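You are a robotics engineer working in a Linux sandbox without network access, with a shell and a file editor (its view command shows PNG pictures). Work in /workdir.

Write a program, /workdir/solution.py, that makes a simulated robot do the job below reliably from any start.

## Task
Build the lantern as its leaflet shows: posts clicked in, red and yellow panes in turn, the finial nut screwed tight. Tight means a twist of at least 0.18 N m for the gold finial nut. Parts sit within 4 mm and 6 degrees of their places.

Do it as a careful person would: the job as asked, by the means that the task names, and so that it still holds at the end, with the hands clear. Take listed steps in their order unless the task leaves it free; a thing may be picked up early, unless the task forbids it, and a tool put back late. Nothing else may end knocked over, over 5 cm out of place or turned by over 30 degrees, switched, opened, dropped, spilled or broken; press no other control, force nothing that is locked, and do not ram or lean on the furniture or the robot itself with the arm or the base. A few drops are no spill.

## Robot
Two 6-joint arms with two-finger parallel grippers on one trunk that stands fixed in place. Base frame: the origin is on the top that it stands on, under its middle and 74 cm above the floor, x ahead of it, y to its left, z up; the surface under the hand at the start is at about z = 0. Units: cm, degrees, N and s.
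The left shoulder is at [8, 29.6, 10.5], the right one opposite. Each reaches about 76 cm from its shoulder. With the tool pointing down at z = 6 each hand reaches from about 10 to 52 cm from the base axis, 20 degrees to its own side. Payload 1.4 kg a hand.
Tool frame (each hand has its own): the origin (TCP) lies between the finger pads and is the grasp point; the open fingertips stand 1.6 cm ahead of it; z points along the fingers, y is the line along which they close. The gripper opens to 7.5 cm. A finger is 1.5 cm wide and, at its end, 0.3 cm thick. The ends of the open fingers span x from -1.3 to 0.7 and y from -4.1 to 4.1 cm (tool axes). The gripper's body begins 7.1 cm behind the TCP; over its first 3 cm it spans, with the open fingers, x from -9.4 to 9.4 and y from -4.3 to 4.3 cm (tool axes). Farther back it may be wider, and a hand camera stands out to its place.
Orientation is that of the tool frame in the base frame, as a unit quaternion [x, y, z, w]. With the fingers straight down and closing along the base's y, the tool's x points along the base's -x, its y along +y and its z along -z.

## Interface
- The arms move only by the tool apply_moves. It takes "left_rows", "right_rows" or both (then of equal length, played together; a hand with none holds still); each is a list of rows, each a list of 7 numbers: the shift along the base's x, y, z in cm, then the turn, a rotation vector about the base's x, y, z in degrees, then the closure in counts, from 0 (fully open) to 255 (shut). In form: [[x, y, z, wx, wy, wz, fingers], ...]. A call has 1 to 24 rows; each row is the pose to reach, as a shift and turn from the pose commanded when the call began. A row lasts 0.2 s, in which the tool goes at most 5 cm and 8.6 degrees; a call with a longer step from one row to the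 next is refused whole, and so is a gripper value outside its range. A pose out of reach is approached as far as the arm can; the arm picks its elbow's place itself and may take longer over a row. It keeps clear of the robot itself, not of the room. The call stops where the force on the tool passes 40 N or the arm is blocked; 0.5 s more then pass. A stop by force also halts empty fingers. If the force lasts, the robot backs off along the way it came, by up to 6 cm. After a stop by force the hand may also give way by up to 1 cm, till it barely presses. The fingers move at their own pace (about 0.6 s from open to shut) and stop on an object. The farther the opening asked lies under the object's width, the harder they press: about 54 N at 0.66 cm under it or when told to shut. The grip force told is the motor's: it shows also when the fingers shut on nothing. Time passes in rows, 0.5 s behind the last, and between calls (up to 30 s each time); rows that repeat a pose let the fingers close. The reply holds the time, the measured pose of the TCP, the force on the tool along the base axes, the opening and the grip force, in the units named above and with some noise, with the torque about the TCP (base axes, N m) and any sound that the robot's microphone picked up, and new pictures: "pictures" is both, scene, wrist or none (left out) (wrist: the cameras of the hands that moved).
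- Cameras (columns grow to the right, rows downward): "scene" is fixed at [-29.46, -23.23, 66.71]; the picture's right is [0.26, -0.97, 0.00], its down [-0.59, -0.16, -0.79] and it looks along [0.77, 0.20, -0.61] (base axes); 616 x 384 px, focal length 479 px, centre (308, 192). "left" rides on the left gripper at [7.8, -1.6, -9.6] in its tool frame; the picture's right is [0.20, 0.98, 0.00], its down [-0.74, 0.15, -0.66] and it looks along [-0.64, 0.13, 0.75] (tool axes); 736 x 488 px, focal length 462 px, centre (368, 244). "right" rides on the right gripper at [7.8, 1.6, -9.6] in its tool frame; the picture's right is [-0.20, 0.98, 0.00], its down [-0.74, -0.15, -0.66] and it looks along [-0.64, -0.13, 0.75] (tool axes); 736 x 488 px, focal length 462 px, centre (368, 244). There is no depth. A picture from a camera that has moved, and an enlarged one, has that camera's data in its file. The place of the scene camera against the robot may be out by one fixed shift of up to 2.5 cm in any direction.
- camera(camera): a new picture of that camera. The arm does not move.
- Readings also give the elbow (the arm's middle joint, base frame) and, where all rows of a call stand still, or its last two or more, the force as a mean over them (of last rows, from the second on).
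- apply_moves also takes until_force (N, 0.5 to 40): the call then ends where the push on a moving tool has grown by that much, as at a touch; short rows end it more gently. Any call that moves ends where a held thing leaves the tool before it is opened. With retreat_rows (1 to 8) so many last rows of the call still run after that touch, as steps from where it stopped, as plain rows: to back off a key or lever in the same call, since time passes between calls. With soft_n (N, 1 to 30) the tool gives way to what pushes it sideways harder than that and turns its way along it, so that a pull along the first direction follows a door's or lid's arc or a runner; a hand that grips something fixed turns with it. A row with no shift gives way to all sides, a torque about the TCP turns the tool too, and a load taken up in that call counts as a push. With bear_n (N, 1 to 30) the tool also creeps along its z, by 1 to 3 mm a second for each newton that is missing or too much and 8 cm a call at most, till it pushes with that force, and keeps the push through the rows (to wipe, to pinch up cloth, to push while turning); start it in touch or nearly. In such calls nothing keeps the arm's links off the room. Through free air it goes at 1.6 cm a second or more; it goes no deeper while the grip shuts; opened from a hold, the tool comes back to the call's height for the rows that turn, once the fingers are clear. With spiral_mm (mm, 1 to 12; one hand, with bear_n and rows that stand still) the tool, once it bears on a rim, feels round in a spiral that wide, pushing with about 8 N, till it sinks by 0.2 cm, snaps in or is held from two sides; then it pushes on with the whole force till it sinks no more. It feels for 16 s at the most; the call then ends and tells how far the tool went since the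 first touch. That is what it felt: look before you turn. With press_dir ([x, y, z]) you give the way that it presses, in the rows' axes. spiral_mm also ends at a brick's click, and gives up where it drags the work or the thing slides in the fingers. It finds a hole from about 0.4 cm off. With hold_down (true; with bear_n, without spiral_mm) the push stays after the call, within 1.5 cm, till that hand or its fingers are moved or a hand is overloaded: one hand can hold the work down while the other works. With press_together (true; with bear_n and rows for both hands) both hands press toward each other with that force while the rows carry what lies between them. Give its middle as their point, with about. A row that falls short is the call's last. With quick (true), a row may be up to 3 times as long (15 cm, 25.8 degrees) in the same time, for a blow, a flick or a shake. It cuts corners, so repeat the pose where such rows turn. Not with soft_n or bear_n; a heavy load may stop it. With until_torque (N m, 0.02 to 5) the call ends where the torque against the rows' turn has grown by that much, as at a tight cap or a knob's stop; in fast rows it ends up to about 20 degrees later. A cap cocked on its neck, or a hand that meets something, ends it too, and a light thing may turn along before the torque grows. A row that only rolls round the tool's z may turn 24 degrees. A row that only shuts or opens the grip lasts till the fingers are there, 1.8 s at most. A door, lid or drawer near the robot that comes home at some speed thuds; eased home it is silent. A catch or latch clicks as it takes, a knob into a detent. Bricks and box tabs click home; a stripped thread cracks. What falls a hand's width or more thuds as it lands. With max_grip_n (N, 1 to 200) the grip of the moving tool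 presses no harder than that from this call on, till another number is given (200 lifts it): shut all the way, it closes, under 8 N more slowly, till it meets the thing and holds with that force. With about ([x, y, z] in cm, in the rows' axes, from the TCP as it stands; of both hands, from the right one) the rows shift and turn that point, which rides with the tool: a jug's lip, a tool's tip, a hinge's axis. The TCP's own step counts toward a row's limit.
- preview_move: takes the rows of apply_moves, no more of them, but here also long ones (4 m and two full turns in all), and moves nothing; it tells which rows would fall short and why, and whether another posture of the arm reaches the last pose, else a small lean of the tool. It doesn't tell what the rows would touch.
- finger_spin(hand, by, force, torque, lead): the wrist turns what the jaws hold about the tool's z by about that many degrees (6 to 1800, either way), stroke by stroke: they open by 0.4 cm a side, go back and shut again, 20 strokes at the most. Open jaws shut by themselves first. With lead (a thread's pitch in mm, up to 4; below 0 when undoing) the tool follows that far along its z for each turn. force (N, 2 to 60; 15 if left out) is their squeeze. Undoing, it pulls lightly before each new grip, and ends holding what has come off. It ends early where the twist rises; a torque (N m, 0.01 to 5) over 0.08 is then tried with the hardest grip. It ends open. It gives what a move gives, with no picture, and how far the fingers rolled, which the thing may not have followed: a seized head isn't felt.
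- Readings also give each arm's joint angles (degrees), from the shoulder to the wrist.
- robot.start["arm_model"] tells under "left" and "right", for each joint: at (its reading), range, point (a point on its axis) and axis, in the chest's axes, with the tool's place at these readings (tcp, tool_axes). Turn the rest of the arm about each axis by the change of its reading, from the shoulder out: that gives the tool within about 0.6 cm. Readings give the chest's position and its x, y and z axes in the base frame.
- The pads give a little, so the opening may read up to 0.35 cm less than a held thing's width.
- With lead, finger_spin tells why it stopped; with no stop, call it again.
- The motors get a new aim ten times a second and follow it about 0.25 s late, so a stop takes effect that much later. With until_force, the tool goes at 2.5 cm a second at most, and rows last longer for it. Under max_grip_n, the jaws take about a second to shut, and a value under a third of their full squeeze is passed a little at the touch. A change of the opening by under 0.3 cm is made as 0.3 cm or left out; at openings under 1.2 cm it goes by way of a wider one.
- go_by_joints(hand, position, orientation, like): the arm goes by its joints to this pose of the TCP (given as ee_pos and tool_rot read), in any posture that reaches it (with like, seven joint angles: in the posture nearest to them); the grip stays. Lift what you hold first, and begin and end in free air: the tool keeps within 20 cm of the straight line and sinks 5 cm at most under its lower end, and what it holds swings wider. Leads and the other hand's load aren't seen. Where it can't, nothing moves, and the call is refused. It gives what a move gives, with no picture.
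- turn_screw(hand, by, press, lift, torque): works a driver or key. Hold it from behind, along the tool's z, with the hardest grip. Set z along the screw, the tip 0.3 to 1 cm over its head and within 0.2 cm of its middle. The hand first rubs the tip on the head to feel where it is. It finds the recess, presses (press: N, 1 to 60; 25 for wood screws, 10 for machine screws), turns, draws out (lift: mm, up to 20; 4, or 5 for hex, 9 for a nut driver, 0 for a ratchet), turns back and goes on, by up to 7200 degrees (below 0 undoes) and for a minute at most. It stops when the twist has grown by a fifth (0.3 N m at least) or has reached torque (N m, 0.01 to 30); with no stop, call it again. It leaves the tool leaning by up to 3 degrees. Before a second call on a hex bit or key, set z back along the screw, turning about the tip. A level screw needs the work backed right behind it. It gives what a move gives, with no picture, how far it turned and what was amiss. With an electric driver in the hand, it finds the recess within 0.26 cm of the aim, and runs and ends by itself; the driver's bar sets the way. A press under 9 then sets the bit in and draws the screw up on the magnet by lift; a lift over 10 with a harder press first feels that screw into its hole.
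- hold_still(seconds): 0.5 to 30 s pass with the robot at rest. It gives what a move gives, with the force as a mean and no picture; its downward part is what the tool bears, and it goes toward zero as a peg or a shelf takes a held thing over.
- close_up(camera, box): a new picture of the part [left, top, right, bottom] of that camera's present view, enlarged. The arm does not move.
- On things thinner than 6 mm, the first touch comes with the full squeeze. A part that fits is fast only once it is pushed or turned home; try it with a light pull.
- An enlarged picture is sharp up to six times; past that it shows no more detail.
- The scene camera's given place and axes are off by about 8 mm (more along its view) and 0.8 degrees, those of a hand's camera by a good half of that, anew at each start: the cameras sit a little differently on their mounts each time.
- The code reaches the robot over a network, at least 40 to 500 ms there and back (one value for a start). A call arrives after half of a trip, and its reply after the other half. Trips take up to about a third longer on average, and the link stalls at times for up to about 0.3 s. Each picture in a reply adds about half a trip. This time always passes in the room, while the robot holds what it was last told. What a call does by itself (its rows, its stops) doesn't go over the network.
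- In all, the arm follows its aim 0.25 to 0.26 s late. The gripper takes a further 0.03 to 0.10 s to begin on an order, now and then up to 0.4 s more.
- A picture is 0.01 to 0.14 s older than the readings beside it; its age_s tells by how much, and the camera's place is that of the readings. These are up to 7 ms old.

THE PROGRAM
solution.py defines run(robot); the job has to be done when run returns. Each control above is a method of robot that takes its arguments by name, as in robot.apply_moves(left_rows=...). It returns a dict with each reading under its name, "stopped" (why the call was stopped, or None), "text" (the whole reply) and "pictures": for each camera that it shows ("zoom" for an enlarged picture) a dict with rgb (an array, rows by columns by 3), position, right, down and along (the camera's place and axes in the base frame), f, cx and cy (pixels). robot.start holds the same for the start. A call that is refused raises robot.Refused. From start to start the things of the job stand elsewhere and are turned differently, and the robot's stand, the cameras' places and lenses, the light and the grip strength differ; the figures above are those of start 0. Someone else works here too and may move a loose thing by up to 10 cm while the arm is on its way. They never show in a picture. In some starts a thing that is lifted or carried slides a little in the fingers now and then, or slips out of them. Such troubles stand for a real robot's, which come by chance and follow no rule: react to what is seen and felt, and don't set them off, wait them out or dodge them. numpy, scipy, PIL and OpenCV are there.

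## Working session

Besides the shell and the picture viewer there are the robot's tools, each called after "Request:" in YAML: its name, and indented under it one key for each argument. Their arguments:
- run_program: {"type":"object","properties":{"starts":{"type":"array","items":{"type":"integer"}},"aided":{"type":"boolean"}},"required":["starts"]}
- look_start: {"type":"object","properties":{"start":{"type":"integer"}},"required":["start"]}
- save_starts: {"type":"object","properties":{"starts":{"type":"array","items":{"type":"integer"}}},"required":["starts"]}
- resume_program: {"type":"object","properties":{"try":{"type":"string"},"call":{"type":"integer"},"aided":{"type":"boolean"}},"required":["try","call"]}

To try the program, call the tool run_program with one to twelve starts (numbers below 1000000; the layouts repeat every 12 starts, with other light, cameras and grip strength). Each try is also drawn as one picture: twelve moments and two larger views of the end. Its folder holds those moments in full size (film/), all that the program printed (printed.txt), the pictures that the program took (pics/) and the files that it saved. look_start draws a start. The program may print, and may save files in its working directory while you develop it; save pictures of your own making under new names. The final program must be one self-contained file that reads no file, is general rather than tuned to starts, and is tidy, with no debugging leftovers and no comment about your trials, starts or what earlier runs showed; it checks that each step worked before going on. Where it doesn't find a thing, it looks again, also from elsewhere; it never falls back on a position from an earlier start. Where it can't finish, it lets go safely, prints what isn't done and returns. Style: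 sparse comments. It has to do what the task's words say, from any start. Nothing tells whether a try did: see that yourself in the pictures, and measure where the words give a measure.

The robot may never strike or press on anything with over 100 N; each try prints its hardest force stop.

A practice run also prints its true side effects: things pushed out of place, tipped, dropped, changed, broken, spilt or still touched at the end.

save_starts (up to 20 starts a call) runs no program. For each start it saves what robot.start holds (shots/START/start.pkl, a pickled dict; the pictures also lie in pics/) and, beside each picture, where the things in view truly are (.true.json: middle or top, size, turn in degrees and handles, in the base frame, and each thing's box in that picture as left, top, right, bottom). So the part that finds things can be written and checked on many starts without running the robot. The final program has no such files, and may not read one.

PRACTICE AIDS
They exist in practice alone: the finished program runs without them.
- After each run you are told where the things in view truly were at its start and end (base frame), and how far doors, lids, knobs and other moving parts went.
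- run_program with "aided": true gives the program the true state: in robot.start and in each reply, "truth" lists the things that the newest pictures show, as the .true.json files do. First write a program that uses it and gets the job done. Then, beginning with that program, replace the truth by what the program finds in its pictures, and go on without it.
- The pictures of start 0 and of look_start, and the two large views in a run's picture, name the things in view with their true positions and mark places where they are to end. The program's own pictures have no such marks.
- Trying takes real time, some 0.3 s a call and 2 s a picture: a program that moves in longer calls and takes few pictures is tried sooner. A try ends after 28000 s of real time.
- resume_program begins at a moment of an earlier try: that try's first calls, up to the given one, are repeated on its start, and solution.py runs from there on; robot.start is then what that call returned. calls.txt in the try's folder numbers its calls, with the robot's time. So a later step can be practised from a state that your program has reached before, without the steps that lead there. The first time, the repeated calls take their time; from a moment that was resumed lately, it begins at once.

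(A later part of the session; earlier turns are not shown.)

```bash
cd /workdir && head -c 600 runs/062_start388/calls.txt; echo; grep -n -i "left the\|leaves\|slip\|thud" runs/062_start38[678]/calls.txt | cut -c1-260 | head -20; cat src/d_arm.py | sed -n 105,300p
```

```text
1 1.5 s apply_moves
2 3.4 s apply_moves
3 4.7 s apply_moves
4 6.1 s apply_moves
5 8.0 s apply_moves
6 9.3 s apply_moves
7 9.5 s camera
8 9.8 s camera
9 14.0 s apply_moves
10 14.2 s camera
11 19.8 s apply_moves
12 22.5 s apply_moves
13 22.6 s camera
14 28.2 s apply_moves
15 29.9 s apply_moves
16 30.1 s camera
17 32.9 s apply_moves
18 33.0 s camera
19 37.4 s apply_moves
20 41.9 s apply_moves
21 42.0 s camera
22 47.6 s apply_moves
23 48.7 s apply_moves
24 48.8 s camera
25 54.4 s apply_moves
26 56.7 s apply_moves
27 56.9 s camera
28 62.5 s apply_moves
29 64.2 s apply_moves
30 64.4 s camera
31 67.2
                seat.part = None

    def other(self, arm):
        return self.right if arm is self.left else self.left

    def in_sight(self):
        return self.things + [n for arm in self.arms for n in (arm.camera, *arm.shape(arm.width))]


# -------------------------------------------------------------------- arms

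class Arm:
    """One arm. Its readings differ from the truth: `hand` is the best estimate of the true tool pose."""

    def __init__(self, robot, name, room):
        self.robot, self.name, self.room = robot, name, room
        self.root = np.add(robot.start["arm_model"][name]["point"][0], robot.start["chest position"])
        self.root[2] = robot.start["chest position"][2]
        self.hand = Node("palm", np.eye(4))
        self.zero, self.tool, self.shift, self.skew = np.zeros(6), np.eye(4), np.zeros(3), np.eye(3)
        self.held, self.span, self.closure = None, 0, 0
        self.lens = np.array([robot.start["pictures"][name][k] for k in ("cx", "cy", "f")])
        self.read(robot.start)
        self.command, self.ahead = self.reading.copy(), deg(self.q[0])
        self.mount = inv(self.reading) @ camera_pose(robot.start["pictures"][name])
        self.camera = Node("lens", self.mount, self.hand)
        self.random, self.clicked = np.random.default_rng(1), False

    def read(self, reply):
        get = lambda key: np.array(reply[f"{self.name}_{key}"], float)
        self.reading = pose(get("ee_pos"), Rotation.from_quat(get("tool_rot")).as_matrix())
        self.width, self.force, self.torque = float(get("width")), get("contact_force"), get("ft_torque")
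        self.put(inverse(self.root, self.reading)[0])

    def shape(self, width):
        """The hand and its fingers at this opening."""
        return [self.hand] + [Node("finger", pose((0, s * width / 2, 0), np.diag([1., s, 1])), self.hand) for s in (1, -1)]

    def put(self, q):
        self.q, self.hand.T = q, self.true(q)[0]

    def true(self, q):
        T, joints = forward(self.root, q + self.zero)
        T = T @ self.tool
        return pose(T[..., :3, 3] + self.shift, self.skew @ T[..., :3, :3]), joints

    def trust(self):
        """Keeps what a fit found about the hand's pose."""
        T = self.true(self.q)[0]
        self.shift = self.shift + self.hand.place - T[:3, 3]
        self.skew = expm(logm(self.hand.T[:3, :3] @ T[:3, :3].T @ self.skew))

    def solve(self, T):
        return inverse(self.root, pose(T[..., :3, 3] - self.shift, self.skew.T @ T[..., :3, :3]) @ inv(self.tool), self.zero)

    def to_read(self, T):
        """What the readings will show when the tool is truly at T."""
        return forward(self.root, self.solve(T)[0])[0]

    def balls(self, q, width=None, cargo=True):
        """Balls that fill the arm and what it carries; the arm's own big ones come first."""
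        T, joints = self.true(q)
        width = self.width if width is None else width
        F = FINGER_BALLS + (0, width / 2, 0, 0)
        local = [[(*self.mount[:3, 3] - 1.2 * self.mount[:3, 2], 2.6)], HAND_BALLS, F, F * (1, -1, 1, 1)]
        if cargo and self.held:
            local.append(np.c_[apply(self.held.T, CARGO[self.held.kind][:, :3]), CARGO[self.held.kind][:, 3]])
        local = np.concatenate(local)
        shoulder, elbow, pitch, wrist = joints
        limbs = [a + s * (b - a) for a, b, ss in ((shoulder, elbow, (0.5, 0.75, 1)), (elbow, pitch, (0.2, 0.4, 0.6, 0.8, 1)),
                                                  (pitch, wrist, (0.5, 1))) for s in ss]
        limbs.append(wrist + 6.5 * unit(np.cross(wrist - pitch, np.cross(UP, shoulder - self.root))))
        P = np.concatenate([np.stack(limbs, -2), apply(T, local[:, :3])], -2)
        return P, np.r_[np.full(len(limbs), 4.), local[:, 3]]

    def clearance(self, q, width=None, cargo=True, skip=(), beside=None):
        """For each posture the room around the arm in cm, less a share that grows away from the fingertips.

        beside: postures of the other arm to reckon with, if not its present one.
        """
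        if len(q) > 500:
            return np.concatenate([self.clearance(half, width, cargo, skip, beside) for half in np.array_split(q, 2)])
        P, r = self.balls(q, width, cargo)
        room, big = self.room, r > 1.45
        grown = r + 0.8 * big
        gap = P[..., 2] - room.floor + 0.5 * (r < 0.27)
        for thing in room.obstacles():
            if thing not in skip and self.hand not in thing.chain():
                E = extent([thing])
                near = (np.abs(P - (E.max(0) + E.min(0)) / 2) < np.ptp(E, axis=0) / 2 + grown[:, None] + 4).all(-1)
                gap[near] = np.minimum(gap[near], gap_to(thing, P[near]))
        ground, low, high = (inside(fence, P) for fence in (room.ground_fence, room.low_fence, room.high_fence))
        z = P[..., 2]
        fence = np.min([np.maximum(ground, z - 6.5), np.maximum(low + np.maximum(z - 8, 0) / 3, z - 21), high], 0) + 2
        fence[:, :3] = 99
        elbow_y = P[:, 2, 1] - np.outer((0, 4), np.cos(q[:, 1] + q[:, 2]) * np.sin(q[:, 0]))
        elbow_in = np.minimum(elbow_y - room.sides[0], room.sides[1] - elbow_y).min(0) - 4.2 - 3.5 * np.abs(np.cos(q[:, 0]))
        wrist_out = ((P[:, 9] - self.root) * turn(2, q[:, 0])[:, :, 0]).sum(1)
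        upper, lens = unit(P[:, 2] - P[:, 0]), P[:, 11] - P[:, 2]
        lens_out = norm(lens - upper * np.clip((lens * upper).sum(1), -UPPER, 0)[:, None], axis=1) - 6.3
        gap = np.minimum(gap, fence) - grown
        gap = np.min([np.where(big | (gap > 0), gap, 10 * gap).min(-1), 4 * elbow_in, wrist_out - 6, 3 * lens_out], 0)
        other = room.other(self)
        for posture in [other.q] if beside is None else beside:
            Q, s = other.balls(posture[None])
            mine, theirs = (np.flatnonzero((k > 1.75) | (np.arange(len(k)) % 4 == 0)) for k in (r, s))
            between = cdist(P[:, mine].reshape(-1, 3), Q[0, theirs]) - s[theirs]
            gap = np.minimum(gap, (between.min(1).reshape(len(q), -1) - r[mine]).min(1) - 2.5)
        return gap

    def connect(self, ends):
        """Postures from one end to the other, clear of everything and high where they can be; or None."""
        tight = np.minimum(self.clearance(ends) - 0.25, 1.5)

        def free(a, b):
            q = a + np.linspace(0, 1, int(norm((b - a) * LEVER) / 1.3) + 2)[:, None] * (b - a)
            need = np.minimum(1.5, (tight + 0.12 * norm((q[:, None] - ends) * LEVER, axis=2)).min(1))
            return all((self.clearance(q[k::3]) > need[k::3]).all() for k in range(min(3, len(q))))

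        if norm((ends[1] - ends[0]) * LEVER) < 12 and free(*ends):
            return ends
        for scatter in (0.25, 0.5):
            s = np.clip(self.random.uniform(-0.3, 1.3, (400, 1)), 0, 1).repeat(6, 1)
            s[::3, 0] = self.random.permutation(s[::3, 0])
            q = ends[0] + s * (ends[1] - ends[0]) + self.random.normal(0, scatter, (400, 6)) * self.random.uniform(0.1, 1, (400, 1))
            q = np.clip(q, LOW + 0.08, HIGH - 0.08)[(np.abs(q[:, 4]) < 1.3) & (q[:, 2] > 0.6)]
            q = np.r_[ends, q[self.clearance(q) > 2]]
            low = np.clip(16.5 - self.lowest(q), 0, 12) / 3
            cost = (norm((q[:, None] - q) * LEVER, axis=2) + 3) * (1 + np.maximum(low[:, None], low))
            checked = set()
            for _ in range(40):
                before = dijkstra(cost, indices=1, return_predecessors=True)[1]
                if before[0] < 0:
                    break
                path = [0]
                while path[-1] != 1:
                    path.append(before[path[-1]])
                for a, b in zip(path, path[1:]):
                    if (a, b) not in checked and not free(q[a], q[b]):
                        cost[a, b] = cost[b, a] = 0
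                        break
                    checked.add((a, b))
                else:
                    return q[path]

    def way_out(self, q):
        """Short steps from a posture to one that is high up and has room around it."""
        way, gap = [q], self.clearance(q[None])[0]
        while len(way) < 25 and (gap < 2.5 or self.lowest(way[-1][None])[0] < 16):
            q = way[-1] + 2 * unit(self.random.normal(size=(80, 6))) / LEVER
            room = deg(np.minimum(q - LOW, HIGH - q).min(1))
            gaps = np.minimum(self.clearance(q), self.clearance((q + way[-1]) / 2) + 0.2)
            score = np.where((gaps > min(gap - 0.05, 1.5)) & (room > 2), 2 * np.minimum(gaps, 3) + self.lowest(q), -np.inf)
            if not np.isfinite(score.max()):
                break
            way.append(q[np.argmax(score)])
            gap = gaps[np.argmax(score)]
        return np.array(way)

    def route(self, goal):
        path = self.connect(np.array([self.q, goal]))
        if path is not None:
            return path
        for _ in range(3):
            out, back = self.way_out(self.q), self.way_out(goal)
            path = self.connect(np.array([out[-1], back[-1]]))
            if path is not None:
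                return np.r_[out[:-1], path, back[-2::-1]]
        raise Trouble(f"no clear way for the {self.name} arm")

    def play(self, poses, **options):
        """Runs the commanded poses as rows; tells whether all of them ran."""
        poses = list(poses)
        while poses:
            cm, degrees = apart(self.command, poses[0])
            poses[:1] = line(self.command, poses[0], int(max(cm / 4.5, degrees / 8)) + 1)
            part, poses = poses[:24], poses[24:]
            rows = [[*(T[:3, 3] - self.command[:3, 3]).tolist(), *deg(logm(T[:3, :3] @ self.command[:3, :3].T)).tolist(),
                     self.closure] for T in part]
            self.reply = self.robot.apply_moves(**{self.name + "_rows": rows}, **options)
            for arm in self.room.arms:
                arm.read(self.reply)
            self.clicked |= any(word in self.reply["text"] for word in ("snap", "click"))
            cut = bool(self.reply["stopped"]) or "out of reach" in self.reply["text"]
            cm, degrees = apart(self.reading, part[-1])
            lost = cut or cm > 2.5 or degrees > 8 or "now the measured" in self.reply["text"]
            self.command = self.reading.copy() if lost else part[-1].copy()
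            on_cut(self) if cut else 0  #D
            if self.held and self.closure == 255:
                self.check_hold()
            if cut:
                return False
        return True

    def check_hold(self):
        """If the part has slipped out, opens the fingers at once: they may have shut on something else."""
```

View /workdir/runs/062_start388/film.png

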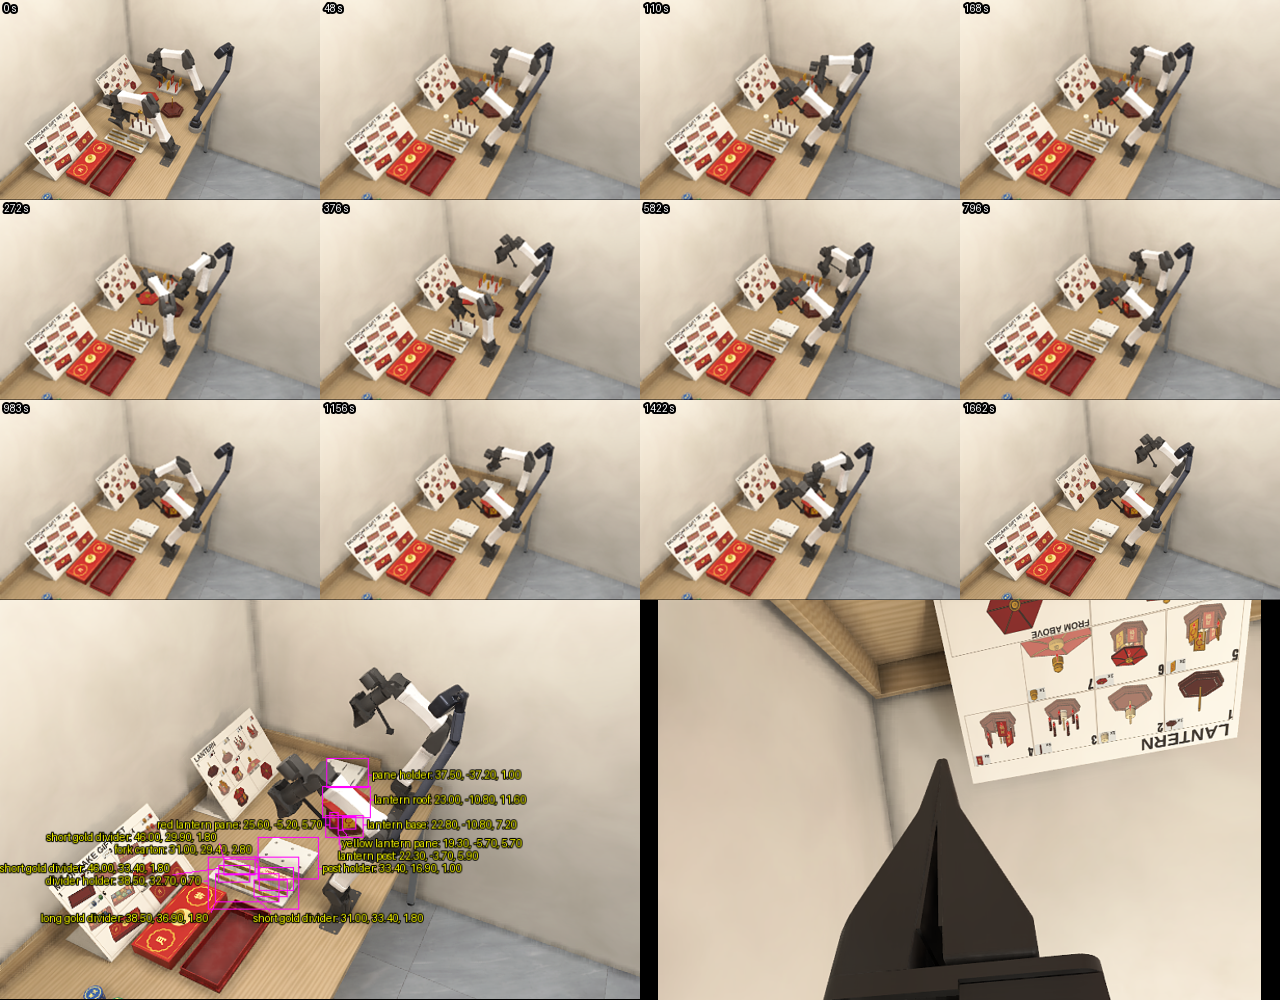

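View /workdir/runs/062_start387/film.png

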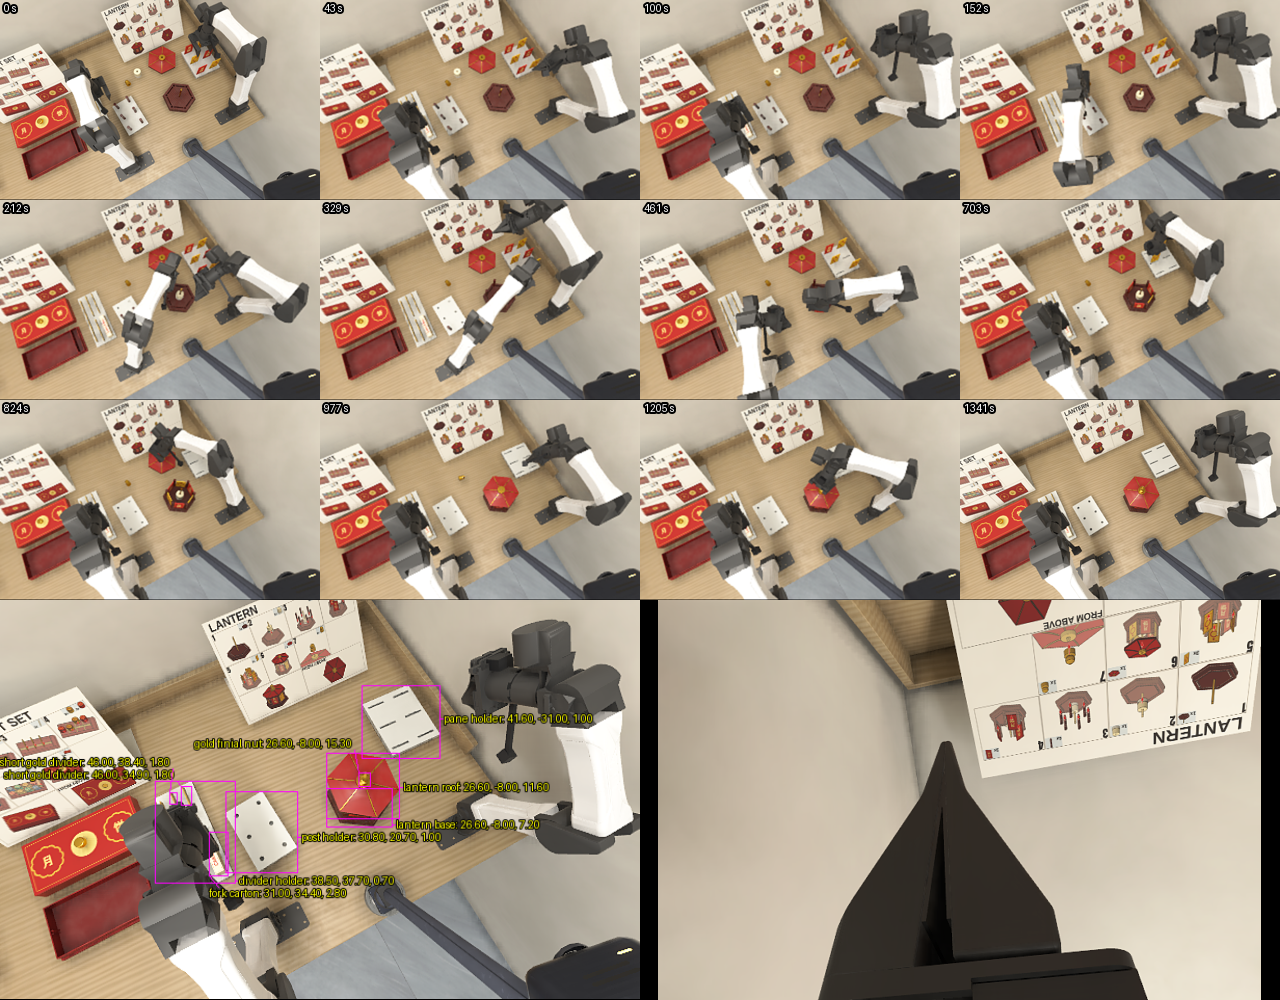

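```bash
cd /workdir && sed -n 300,462p src/d_arm.py; ls runs/062_start388/pics | grep png | wc -l; ls runs/062_start388/pics | grep png | sort -n | tail -5; cat w/mont.py
```

```text
        """If the part has slipped out, opens the fingers at once: they may have shut on something else."""
        if "left the tool" in self.reply["text"]:
            self.read(self.robot.hold_still(seconds=1))
        if self.width < self.span / 2:
            part, self.held = self.held, None
            self.room.lose(part)
            self.jaws(self.span + 1.5)
            raise Trouble(f"the {part.kind} slipped out of the fingers")

    def travel(self, T, midway=None, path=None):
        """Through free air to the true pose T. midway is called before the hand comes down among the things."""
        if apart(self.hand.T, T)[0] > 12:
            self.shift, self.skew = np.zeros(3), np.eye(3)
        goal, room = self.solve(T)
        if room < 0:
            raise Trouble(f"out of the {self.name} arm's reach")
        path, q = self.route(goal) if path is None else path, []
        path[0], path[-1], self.command = self.q, goal, self.reading.copy()
        for a, b in zip(path, path[1:]):
            fine = forward(self.root, a + np.linspace(0, 1, 41)[:, None] * (b - a))[0]
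            steps = np.array([apart(A, B) for A, B in zip(fine, fine[1:])]).max(0) * 40
            n = int(max(steps / (3.6, 7.5))) + 1
            q += list(a + np.arange(1, n + 1)[:, None] / n * (b - a))
        k = max(np.flatnonzero(self.lowest(np.array(q)) > 11.5), default=-1) + 1
        poses = forward(self.root, np.array(q))[0]
        for leg, then in ((poses[:k], midway), (poses[k:], None)) if midway and 0 < k < len(q) else ((poses, None),):
            if not self.play(leg):
                raise Trouble(f"the {self.name} arm was stopped on its way")
            if then:
                then()

    def travel_to_one(self, poses, midway=None):
        """To the first of these poses that there is a way to; tells whether there was one."""
        for _ in range(3):
            if not len(poses):
                break
            try:
                path = self.route(self.solve(poses[0])[0])
            except Trouble:
                poses = poses[norm(poses[:, :3, 3] - poses[0, :3, 3], axis=1) > 8]
            else:
                self.travel(poses[0], midway, path)
                return True
        return False

    def parking(self):
        return pose(self.root * (1, 1, 0) + rz(self.ahead) @ (21, 0, 33), pointing(self.ahead, 45))

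    def rise(self):
        """Straight up from the start pose, and into parking."""
        self.slide(pose(self.hand.place * (1, 1, 0) + (0, 0, 18.5), pointing(0, 16)))
        self.park()

    def park(self):
        if apart(self.hand.T, self.parking())[0] > 3:
            self.travel(self.parking())
        if not self.held and self.closure < 255:
            self.jaws(0)

    def make_room(self):
        """Parks, or else goes to the nearest posture that leaves the other arm a way to its parking."""
        other, q = self.room.other(self), self.random.uniform(*EASY, (6000, 6))
        q = q[self.lowest(q) > 15.5]
        q = q[self.clearance(q, beside=np.linspace(other.q, other.solve(other.parking())[0], 7)) > 2]
        q = q[np.argsort(norm((q - self.q) * LEVER, axis=1))]
        self.travel_to_one(np.r_[self.parking()[None], self.true(q)[0]])

    def slide(self, T, step=1.5, **options):
        """Straight to the true pose T."""
        goal = self.to_read(T)
        cm, degrees = apart(self.command, goal)
        return self.play(line(self.command, goal, int(max(cm / step, degrees / 6)) + 1), **options)

    def nudge(self, d, step=1.5, **options):
        """Shifts the commanded pose."""
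        return self.play(line(self.command, shifted(self.command, d), int(norm(d) / step) + 1), **options)

    def swing(self, T, centre, degrees, **options):
        """Round an upright axis, to the true pose T turned by so many degrees."""
        angles = np.linspace(self.turned(T), degrees, int(abs(degrees - self.turned(T)) / 7) + 2)[1:]
        return self.play(self.to_read(orbit(T, centre, angles)), **options)

    def turned(self, T):
        return deg(logm(self.hand.T[:3, :3] @ T[:3, :3].T)[2])

    def lag(self):
        """How much higher the tool stands than it is told to."""
        return self.reading[2, 3] - self.command[2, 3]

    def settle(self, T, within=0.08, tries=3):
        """To the true pose T, making up for the joints' give; tells whether nothing stopped it."""
        for _ in range(tries):
            goal = self.to_read(T)
            miss, twist = goal[:3, 3] - self.reading[:3, 3], logm(goal[:3, :3] @ self.reading[:3, :3].T)
            if norm(miss) < within and deg(norm(twist)) < 1:
                break
            aim = pose(self.command[:3, 3] + miss, expm(twist) @ self.command[:3, :3])
            self.play(line(self.command, aim, int(max(norm(miss), deg(norm(twist)) / 4)) + 1))
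            if self.reply["stopped"]:
                return False
        return True

    def steady(self, T):
        """Like settle, but finer, and for the lower end of the held part."""
        goal, tip = self.to_read(T), self.held.T[:3, 3]
        for _ in range(7):
            miss, twist = apply(goal, tip) - apply(self.reading, tip), logm(goal[:3, :3] @ self.reading[:3, :3].T)
            askew = deg(norm(twist)) > 1
            if norm(miss * (1, 1, 0.5)) < 0.06 and not askew:
                break
            R = expm(twist * askew) @ self.command[:3, :3]
            aim = pose(apply(self.command, tip) + 0.7 * miss - R @ tip, R)
            if not self.play(line(self.command, aim, int(max(norm(miss), deg(norm(twist)) / 4)) + 1)):
                break

    def jaws(self, width, **options):
        self.closure = int(round(255 * np.clip(1 - width / 7.5, 0, 1)))
        self.play([self.command], **options)

    def look(self, around=None):
        """A picture from the hand's camera, enlarged round some points if they are given."""
        if around is not None:
            C = apply(inv(self.camera.world()), around)
            uv = self.lens[:2] + self.lens[2] * C[:, :2] / np.maximum(C[:, 2:], 1)
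            size = 2 * self.lens[:2]
            half = size / 2 * np.clip(((np.ptp(uv, axis=0) + 30) / size).max(), 0.2, 1)
            middle = np.clip((uv.min(0) + uv.max(0)) / 2, half, size - half)
            if half[0] < 0.4 * size[0]:
                box = np.r_[np.ceil(middle - half), np.floor(middle + half)].astype(int).tolist()
                return View(self.robot.close_up(camera=self.name, box=box)["pictures"]["zoom"], self.camera)
        return View(self.robot.camera(camera=self.name)["pictures"][self.name], self.camera)

    def sees(self, T, points, wide=False):
        """For each pose of the hand, which points are in its picture and not behind its shut or wide open fingers."""
        C = apply(inv(T @ self.camera.T), points)
        u, v = np.moveaxis(self.lens[:2] + self.lens[2] * C[..., :2] / np.maximum(C[..., 2:], 1), -1, 0)
        edge = np.where(np.abs(u - 368) < 85, 410, 140) if wide else np.minimum(150 + np.abs(u - 380), 420)
        return (C[..., 2] > 3) & (u > 30) & (u < 700) & (v > 30) & (v < edge)

    def lowest(self, q):
        P, r = self.balls(q)
        return (P[..., 2] - r).min(1)

    def lookouts(self, point):
        """Some postures from which the point is in the picture."""
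        q = self.random.uniform(*EASY, (30000, 6))
        T = self.true(q)[0]
        seen = (self.sees(T, [point]) | self.sees(T, [point], True))[:, 0]
        return q[seen & (T[:, 2, 3] > 5) & (T[:, 0, 3] > 0) & (norm(T[:, :3, 3] - point, axis=1) < 48)][:2000]

    def viewpoints(self, point, distances=(24, 34), pixel=(368, 120), sway=(90, 20), n=3000):
        """Reachable, clear poses from which the point shows near this pixel."""
        rnd = self.random
        R = (pointing(heading(point - self.root) + rnd.uniform(-100, 100, n), rnd.uniform(-30, 60, n))
             @ turn(0, rnd.normal(0, 0.25, n)))
        uv = (np.array(pixel) + rnd.uniform(-1, 1, (n, 2)) * sway - self.lens[:2]) / self.lens[2]
        sight = apply(self.camera.T, unit(np.c_[uv, np.ones(n)]) * rnd.uniform(*distances, (n, 1)))
        T = pose(point - np.einsum("nij,nj->ni", R, sight), R)
        q, room = self.solve(T)
        ok = (room > 6) & (np.abs(q[:, 4]) < 1.2)
        T, q = T[ok], q[ok]
        ok = self.clearance(q) > 2 if len(q) else []
        return T[ok], q[ok]
232
1052_left.png
1055_right.png
1057_right.png
1060_right.png
1062_right.png
import sys
from PIL import Image, ImageDraw
out=sys.argv[1]; cols=int(sys.argv[2]); sc=float(sys.argv[3]); fs=sys.argv[4:]
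ims=[Image.open(f).convert('RGB') for f in fs]
w=int(max(i.width for i in ims)*sc); h=int(max(i.height for i in ims)*sc)
rows=(len(ims)+cols-1)//cols
m=Image.new('RGB',(w*cols,h*rows))
for k,i in enumerate(ims):
    j=i.resize((int(i.width*sc),int(i.height*sc)),Image.LANCZOS)
    ImageDraw.Draw(j).text((3,3),fs[k].split('/')[-1],fill=(0,255,255))
    m.paste(j,((k%cols)*w,(k//cols)*h))
m.save(out)
```

```bash
cd /workdir && for d in runs/0[45]*_start*; do [ -f $d/log.txt ] && c=$(grep -c "nut slipped" $d/log.txt) && [ "$c" != 0 ] && echo -n "$(basename $d):$c "; done; echo; ls -d runs/0[45]*_start* | wc -l; awk '$4=="camera"||$4=="close_up"{n++; if(n>245) printf "%d:%s@%s ", n,$1,$2}' runs/062_start388/calls.txt
```

```text
044_start320:1 052_start352:1 056_start361:1 058_start369:1 
95
```

```bash
cd /workdir && ls runs/062_start388/pics | grep png | sort -n | tail -90 | tr '\n' ' '; awk '$4=="camera"||$4=="close_up"{printf "%s@%s ",$1,$2}' runs/062_start388/calls.txt | tr ' ' '\n' | tail -90 | tr '\n' ' '; grep hold_still runs/062_start38[678]/calls.txt
```

```text
574_zoom.png 578_right.png 579_zoom.png 580_zoom.png 594_right.png 595_zoom.png 602_right.png 605_right.png 614_right.png 615_left.png 621_right.png 622_left.png 623_zoom.png 626_right.png 627_left.png 628_zoom.png 639_right.png 640_left.png 641_zoom.png 655_right.png 656_left.png 661_right.png 664_right.png 674_right.png 675_left.png 679_right.png 680_left.png 681_zoom.png 687_right.png 688_zoom.png 693_zoom.png 695_zoom.png 697_zoom.png 710_zoom.png 712_zoom.png 729_left.png 731_left.png 734_left.png 736_left.png 739_right.png 742_right.png 745_right.png 747_right.png 751_zoom.png 753_zoom.png 755_zoom.png 768_zoom.png 771_zoom.png 785_left.png 788_left.png 791_left.png 793_left.png 796_right.png 799_right.png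 803_right.png 805_right.png 809_zoom.png 811_zoom.png 814_zoom.png 829_zoom.png 831_zoom.png 849_left.png 852_left.png 855_left.png 858_left.png 861_right.png 863_right.png 866_right.png 870_right.png 875_zoom.png 878_zoom.png 892_zoom.png 895_zoom.png 911_zoom.png 913_zoom.png 927_right.png 928_left.png 932_right.png 933_left.png 934_zoom.png 1039_right.png 1040_left.png 1044_left.png 1046_left.png 1049_left.png 1052_left.png 1055_right.png 1057_right.png 1060_right.png 1062_right.png 526@808.5 530@812.2 531@812.7 532@812.9 546@826.0 547@826.2 553@839.4 556@841.9 565@861.8 566@862.0 572@867.4 573@867.6 574@867.9 577@871.2 578@871.5 579@871.7 590@882.3 591@882.5 592@882.8 605@894.9 606@895.1 611@906.8 614@909.3 624@925.9 625@926.1 629@929.6 630@929.8 631@930.1 636@937.5 637@937.7 642@950.5 644@952.1 646@953.6 659@979.3 661@980.8 677@1004.2 679@1006.2 682@1013.9 684@1016.2 687@1026.5 690@1034.1 692@1036.7 694@1039.7 698@1057.7 700@1059.2 702@1060.9 715@1088.2 718@1090.7 731@1115.6 734@1123.9 737@1131.7 739@1133.9 742@1142.2 745@1150.0 748@1157.3 750@1162.7 754@1177.4 756@1179.0 759@1181.5 774@1205.8 776@1207.3 793@1230.8 796@1238.6 799@1246.7 802@1254.5 805@1264.8 807@1266.8 810@1274.3 813@1283.1 818@1303.0 821@1305.4 835@1335.6 838@1338.1 853@1363.6 855@1365.3 869@1386.6 870@1386.8 874@1390.3 875@1390.5 876@1390.8 978@1611.7 979@1611.9 983@1620.2 985@1623.0 988@1629.6 991@1636.4 994@1645.2 996@1647.0 999@1655.5 1001@1658.3 runs/062_start386/calls.txt:661 1063.8 s hold_still
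runs/062_start387/calls.txt:687 933.8 s hold_still
runs/062_start388/calls.txt:672 994.8 s hold_still
runs/062_start388/calls.txt:726 1104.3 s hold_still
runs/062_start388/calls.txt:788 1221.8 s hold_still
```

```bash
cd /workdir/runs/062_start388/pics && python3 ../../../w/mont.py /tmp/m.png 5 0.5 693_zoom.png 695_zoom.png 697_zoom.png 710_zoom.png 712_zoom.png 751_zoom.png 753_zoom.png 755_zoom.png 768_zoom.png 771_zoom.png 809_zoom.png 811_zoom.png 814_zoom.png 829_zoom.png 831_zoom.png 875_zoom.png 878_zoom.png 892_zoom.png 895_zoom.png 913_zoom.png; sed -n '636,680p;715,730p;774,792p' ../calls.txt | awk '{printf "%s@%s:%s ", $1,$2,substr($4,1,4)}'; sed -n 105,260p /workdir/src/e_plan.py
```

```text
636@937.5:came 637@937.7:clos 638@945.1:appl 639@946.4:appl 640@947.4:appl 641@950.4:appl 642@950.5:clos 643@951.9:appl 644@952.1:clos 645@953.5:appl 646@953.6:clos 647@955.6:appl 648@956.5:appl 649@958.5:appl 650@960.2:appl 651@965.5:appl 652@967.0:appl 653@968.8:appl 654@969.9:appl 655@971.4:appl 656@972.9:appl 657@977.3:appl 658@979.1:appl 659@979.3:clos 660@980.7:appl 661@980.8:clos 662@982.8:appl 663@983.7:appl 664@984.5:appl 665@985.5:appl 666@986.5:appl 667@987.3:appl 668@988.2:appl 669@989.2:appl 670@990.9:appl 671@993.1:appl 672@994.8:hold 673@996.0:appl 674@998.9:appl 675@1000.0:appl 676@1004.0:appl 677@1004.2:came 678@1006.0:appl 679@1006.2:came 680@1011.8:appl 715@1088.2:clos 716@1089.7:appl 717@1090.5:appl 718@1090.7:clos 719@1092.9:appl 720@1093.8:appl 721@1094.6:appl 722@1095.5:appl 723@1097.6:appl 724@1099.2:appl 725@1102.6:appl 726@1104.3:hold 727@1105.5:appl 728@1109.1:appl 729@1111.3:appl 730@1115.4:appl 774@1205.8:clos 775@1207.2:appl 776@1207.3:clos 777@1209.1:appl 778@1210.1:appl 779@1211.1:appl 780@1212.0:appl 781@1212.8:appl 782@1213.7:appl 783@1214.6:appl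 784@1215.4:appl 785@1217.0:appl 786@1218.7:appl 787@1220.1:appl 788@1221.8:hold 789@1222.8:appl 790@1225.7:appl 791@1226.8:appl 792@1230.6:appl 
    def __init__(self, room, part):
        self.room, self.part = room, part
        self.holds = [hold for hold in HOLDS[part.kind] if hold.use != "fallen" or part.parent is None]

    def ease(self, arm, hold, T, moves):
        """For tool poses T that hold the part, how easy it is to come, hold and leave; -inf where it can't."""
        over = shifted(T, 0.5 * UP) if hold.low and hold.use == "fallen" else T
        stages = [(over, hold.opening, 0), (backed(T, 2.5), hold.opening, 0.3), (backed(T, 5), hold.opening, 0.5)]
        stages += [(over, hold.width, 0.25)] + [(move @ T, hold.width, 0) for move in moves]
        solved, other = [arm.solve(S) for S, _, _ in stages], self.room.other(arm)
        parked = [other.solve(other.parking())[0]]
        room, bent = np.min([r for _, r in solved], 0), np.abs(solved[0][0])
        tips = apply(T, block(1.3, hold.opening + 0.6, 1.5, 1.55, (0.1, 0)))[..., 2].min(-1)
        from_above = (T[..., 2, 2] < -0.2) & (tips > (-1 if hold.low else 0.1))
        ok = np.nonzero((room > 1) & (bent[..., 0] < 1.65) & (bent[..., 4] < 1.25) & from_above)
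        gap, least = np.full(len(ok[0]), 1.2), -0.6 - min(self.room.whim, 0.6)
        for k, ((q, _), (_, width, more)) in enumerate(zip(solved, stages)):
            live = gap > least
            if live.any():
                gap[live] = np.minimum(gap[live], arm.clearance(q[ok][live], width, False, [self.part], parked[:k == 2]) - more)
        score, last_resort = np.full(room.shape, -np.inf), (gap < 0.05) | (room[ok] < 3)
        score[ok] = np.where(gap > least, 3 * gap + np.minimum(room[ok], 12) / 4 - bent[ok][:, 4] - 10 * last_resort, -np.inf)
        return score

    def options(self, poses, moves=LIFTS, among=None, final=False):
        """For each arm and hold: the ease of each grasp with the part in the best of these poses, and the tool's pose."""
        found = {}
        for arm in self.room.arms:
            for hold in self.holds:
                T = poses[None] @ hold.poses[:, None]
                score = np.full(T.shape[:2], -np.inf)
                wanted = np.isfinite(among[arm, hold][0]) if among else np.ones(len(T), bool)
                if wanted.any() and (hold.use == "final" or not final):
                    score[wanted] = self.ease(arm, hold, T[wanted], moves)
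                found[arm, hold] = score.max(1), T[np.arange(len(T)), score.argmax(1)]
        return found

    def as_held(self, arm, hold, seat):
        """The best way into a seat with the grasp that the hand has now."""
        T = seat.node.world() @ seat.poses @ inv(self.part.T)
        score = self.ease(arm, hold, T, seat.moves())
        return Plan(score.max(), arm, hold, None, None, T[score.argmax()], seat)

    def link(self, picks, places, seat):
        plans = []
        for (arm, hold), (a, pick) in picks.items():
            b, place = places[arm, hold]
            score = hold.merit + a + b + arm.random.normal(0, self.room.whim, len(a))
            k = np.argmax(score)
            plans.append(Plan(score[k], arm, hold, hold.poses[k], pick[k], place[k], seat))
        return max(plans, key=lambda plan: plan.score)

    def into(self, seat, picks=None, final=False):
        return self.options(seat.node.world() @ seat.poses, seat.moves(), picks, final)

    def out_of(self, T):
        return self.options(T @ alike(self.part.kind))

    def in_place(self, seat):
        """The best grasp of the part as it sits in its seat."""
        picks = self.options(self.part.world() @ alike(self.part.kind), seat.moves()[1:], final=True)
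        return self.link(picks, picks, seat)

    def direct(self, seat):
        self.picks = self.out_of(self.part.world())
        return self.link(self.picks, self.into(seat, self.picks, True), seat)

    def detour(self, seat, spares):
        """The first move of the best chain of two or three."""
        end, stops = self.into(seat, final=True), []
        for spare in spares:
            leave = self.out_of(spare.node.world() @ (spare.poses[0] if spare.settled is None else spare.settled))
            stops.append((self.link(self.picks, self.into(spare, self.picks), spare), leave, self.link(leave, end, seat).score))
        chains = [(weakest(first.score, last), first) for first, _, last in stops]
        if max((score for score, _ in chains), default=-np.inf) < 2:
            for second, _, last in stops:
                if np.isfinite(last):
                    come = self.into(second.seat)
                    chains += [(weakest(first.score, self.link(leave, come, None).score, last) - 1, first) for first, leave, _ in stops]
        score, first = max(chains, key=lambda chain: chain[0], default=(-np.inf, None))
        return first and first._replace(score=score)

    def openness(self, P):
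        """Rates places on the table by the room round them and by how easy they are to reach."""
        room = self.room
        gap = np.min([gap_to(t, P) - 2 * (extent([t])[:, 2].max() > 5) for t in room.obstacles() if t is not self.part], 0)
        gap = np.minimum(gap, inside(room.ground_fence, P) - 2)
        reach = np.min([np.abs(norm(P[..., :2] - arm.root[:2], axis=-1) - 31) for arm in room.arms], 0)
        return gap, np.minimum(gap, 12) - np.maximum(reach - 7, 0) / 2

    def free_spots(self, n):
        P = spots(np.arange(12, 54, 2), np.arange(-36, 37, 2), 0.5)
        gap, score = self.openness(P)
        score, found = np.where(gap > 3, score, -np.inf), []
        while len(found) < n and np.isfinite(score.max()):
            found.append(P[np.argmax(score)] * (1, 1, 0))
            score[norm(P - found[-1], axis=1) < 7] = -np.inf
        return found

    def pushes(self, n=3000):
        """Level pushes of the part toward open table: where the fingertips start, their shift, and what it is worth."""
        room, part, random = self.room, self.part, self.room.left.random
        B, r = apply(part.world(), CARGO[part.kind][:, :3]), CARGO[part.kind][:, 3]
        way, length = rz(random.uniform(0, 360, n))[:, :, 0], random.uniform(3, 14, (n, 1))
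        met = B[random.integers(len(B), size=n)]
        behind = met[:, None] - way[:, None] * np.arange(0.5, 11, 0.25)[:, None]
        tip = behind[np.arange(n), np.argmax(gap_to(part, behind) > 1.2, 1)]
        tip[:, 2] = np.maximum(met[:, 2] - 0.3, 0.25)
        moved = B + (way * length)[:, None, None] * np.linspace(0, 1, 7)[:, None, None]
        gap = np.min([gap_to(t, moved) - r for t in room.obstacles() if t is not part], 0).min(2)
        jammed = np.maximum(min(gap[0, 0], 0) - gap.min(1), 0)
        to_go = cdist(moved[:, -1].mean(1), self.free_spots(6) or [B[0]]).min(1)
        worth = (np.minimum(self.openness(moved[:, -1] * (1, 1, 0))[1].min(1), 4) / 2 - to_go / 2 - 6 * jammed
                 - norm(np.cross(met - B.mean(0), way), axis=1) + random.normal(0, room.whim, n))
        return tip, way * (length + 0.8), worth

    def shove(self):
        """The best push that an arm can do with its fingers shut: arm, first pose and shift; or None."""
        tips, shifts, worths = self.pushes()
        strokes, k = [], np.repeat(np.argsort(-worths)[:1200], 25)
        for arm in self.room.arms:
            other, draw = self.room.other(arm), lambda a, b: arm.random.uniform(a, b, len(k))
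            R = pointing(heading(tips[k] - arm.root) + draw(-120, 120), draw(-40, 65)) @ turn(0, draw(-0.6, 0.6))
            T, shift, worth = pose(tips[k] - 1.6 * R[:, :, 2], R), shifts[k], worths[k] - R[:, 2, 2]
            stages = [(shifted(T, s * shift + z * UP), [self.part]) for s, z in ((1, 0.4), (0.6, 0.4), (0.3, 0.4), (1, 3))]
            for S, skip in [(backed(shifted(T, 0.4 * UP), cm), []) for cm in (0, 2.5, 5)] + stages:
                q, space = arm.solve(S)
                worth[(space < 3) | (np.abs(q[:, 0]) > 1.65) | (np.abs(q[:, 4]) > 1.2)] = -np.inf
                live = np.flatnonzero(np.isfinite(worth))
                if len(live):
                    gap = arm.clearance(q[live], 0, False, skip, [other.solve(other.parking())[0]])
                    worth[live] += np.where(gap > -0.2, np.minimum(gap, 1) - 1, -np.inf) / 2
            strokes.append((worth.max(), arm, T[worth.argmax()], shift[worth.argmax()]))
        best = max(strokes, key=lambda stroke: stroke[0])
        return best[1:] if np.isfinite(best[0]) else None

    def table_seats(self, many, tilts=(90,)):
        """Places on the table; a post or pane is put down with one of these tilts, and comes to lie flat."""
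        kind, seats, way = self.part.kind, [], [(0, 0, 3), (0, 0, 1)]
        for spot in self.free_spots(12 if many else 4):
            arm = min(self.room.arms, key=lambda arm: norm(spot - arm.root))
            turned = [pose(spot, rz(heading(arm.root - spot) + a)) for a in (range(0, 360, 40) if many else (0, 70, -70))]
            if kind == "roof" or kind == "ring" and self.part.axis[2] > 0.7:
                seats.append(Seat(kind, None, pose(spot), way))
            elif kind in ("ring", "nut"):
                tipped = [pose((0, 0, 0.43 * BULK[kind][0][0]), rz(a) @ ry(t)) for t in (-26, 26) for a in range(0, 360, 15)]
                seats.append(Seat(kind, None, pose(spot), way, poses=np.array(tipped), settled=np.eye(4)))
                rims = [np.eye(4)] + [pose((0, 0, 1.05), ry(30))] * (kind == "ring")
                poses = np.concatenate([T @ LYING[kind] @ TWOFOLD for T in rims])
                seats += [Seat(kind, None, T, way, poses=poses, settled=LYING[kind]) for T in turned]
            else:
                poses = np.concatenate([pose(LYING[kind][:3, 3] + z * UP, ry(t - 90) @ LYING[kind][:3, :3]) @ TWOFOLD
                                        for t in tilts for z in (0, 0.8)[:1 + (kind != "post")]])
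                seats += [Seat(kind, None, T @ TWOFOLD[1], way, poses=poses, settled=LYING[kind]) for T in turned]
        return seats
```

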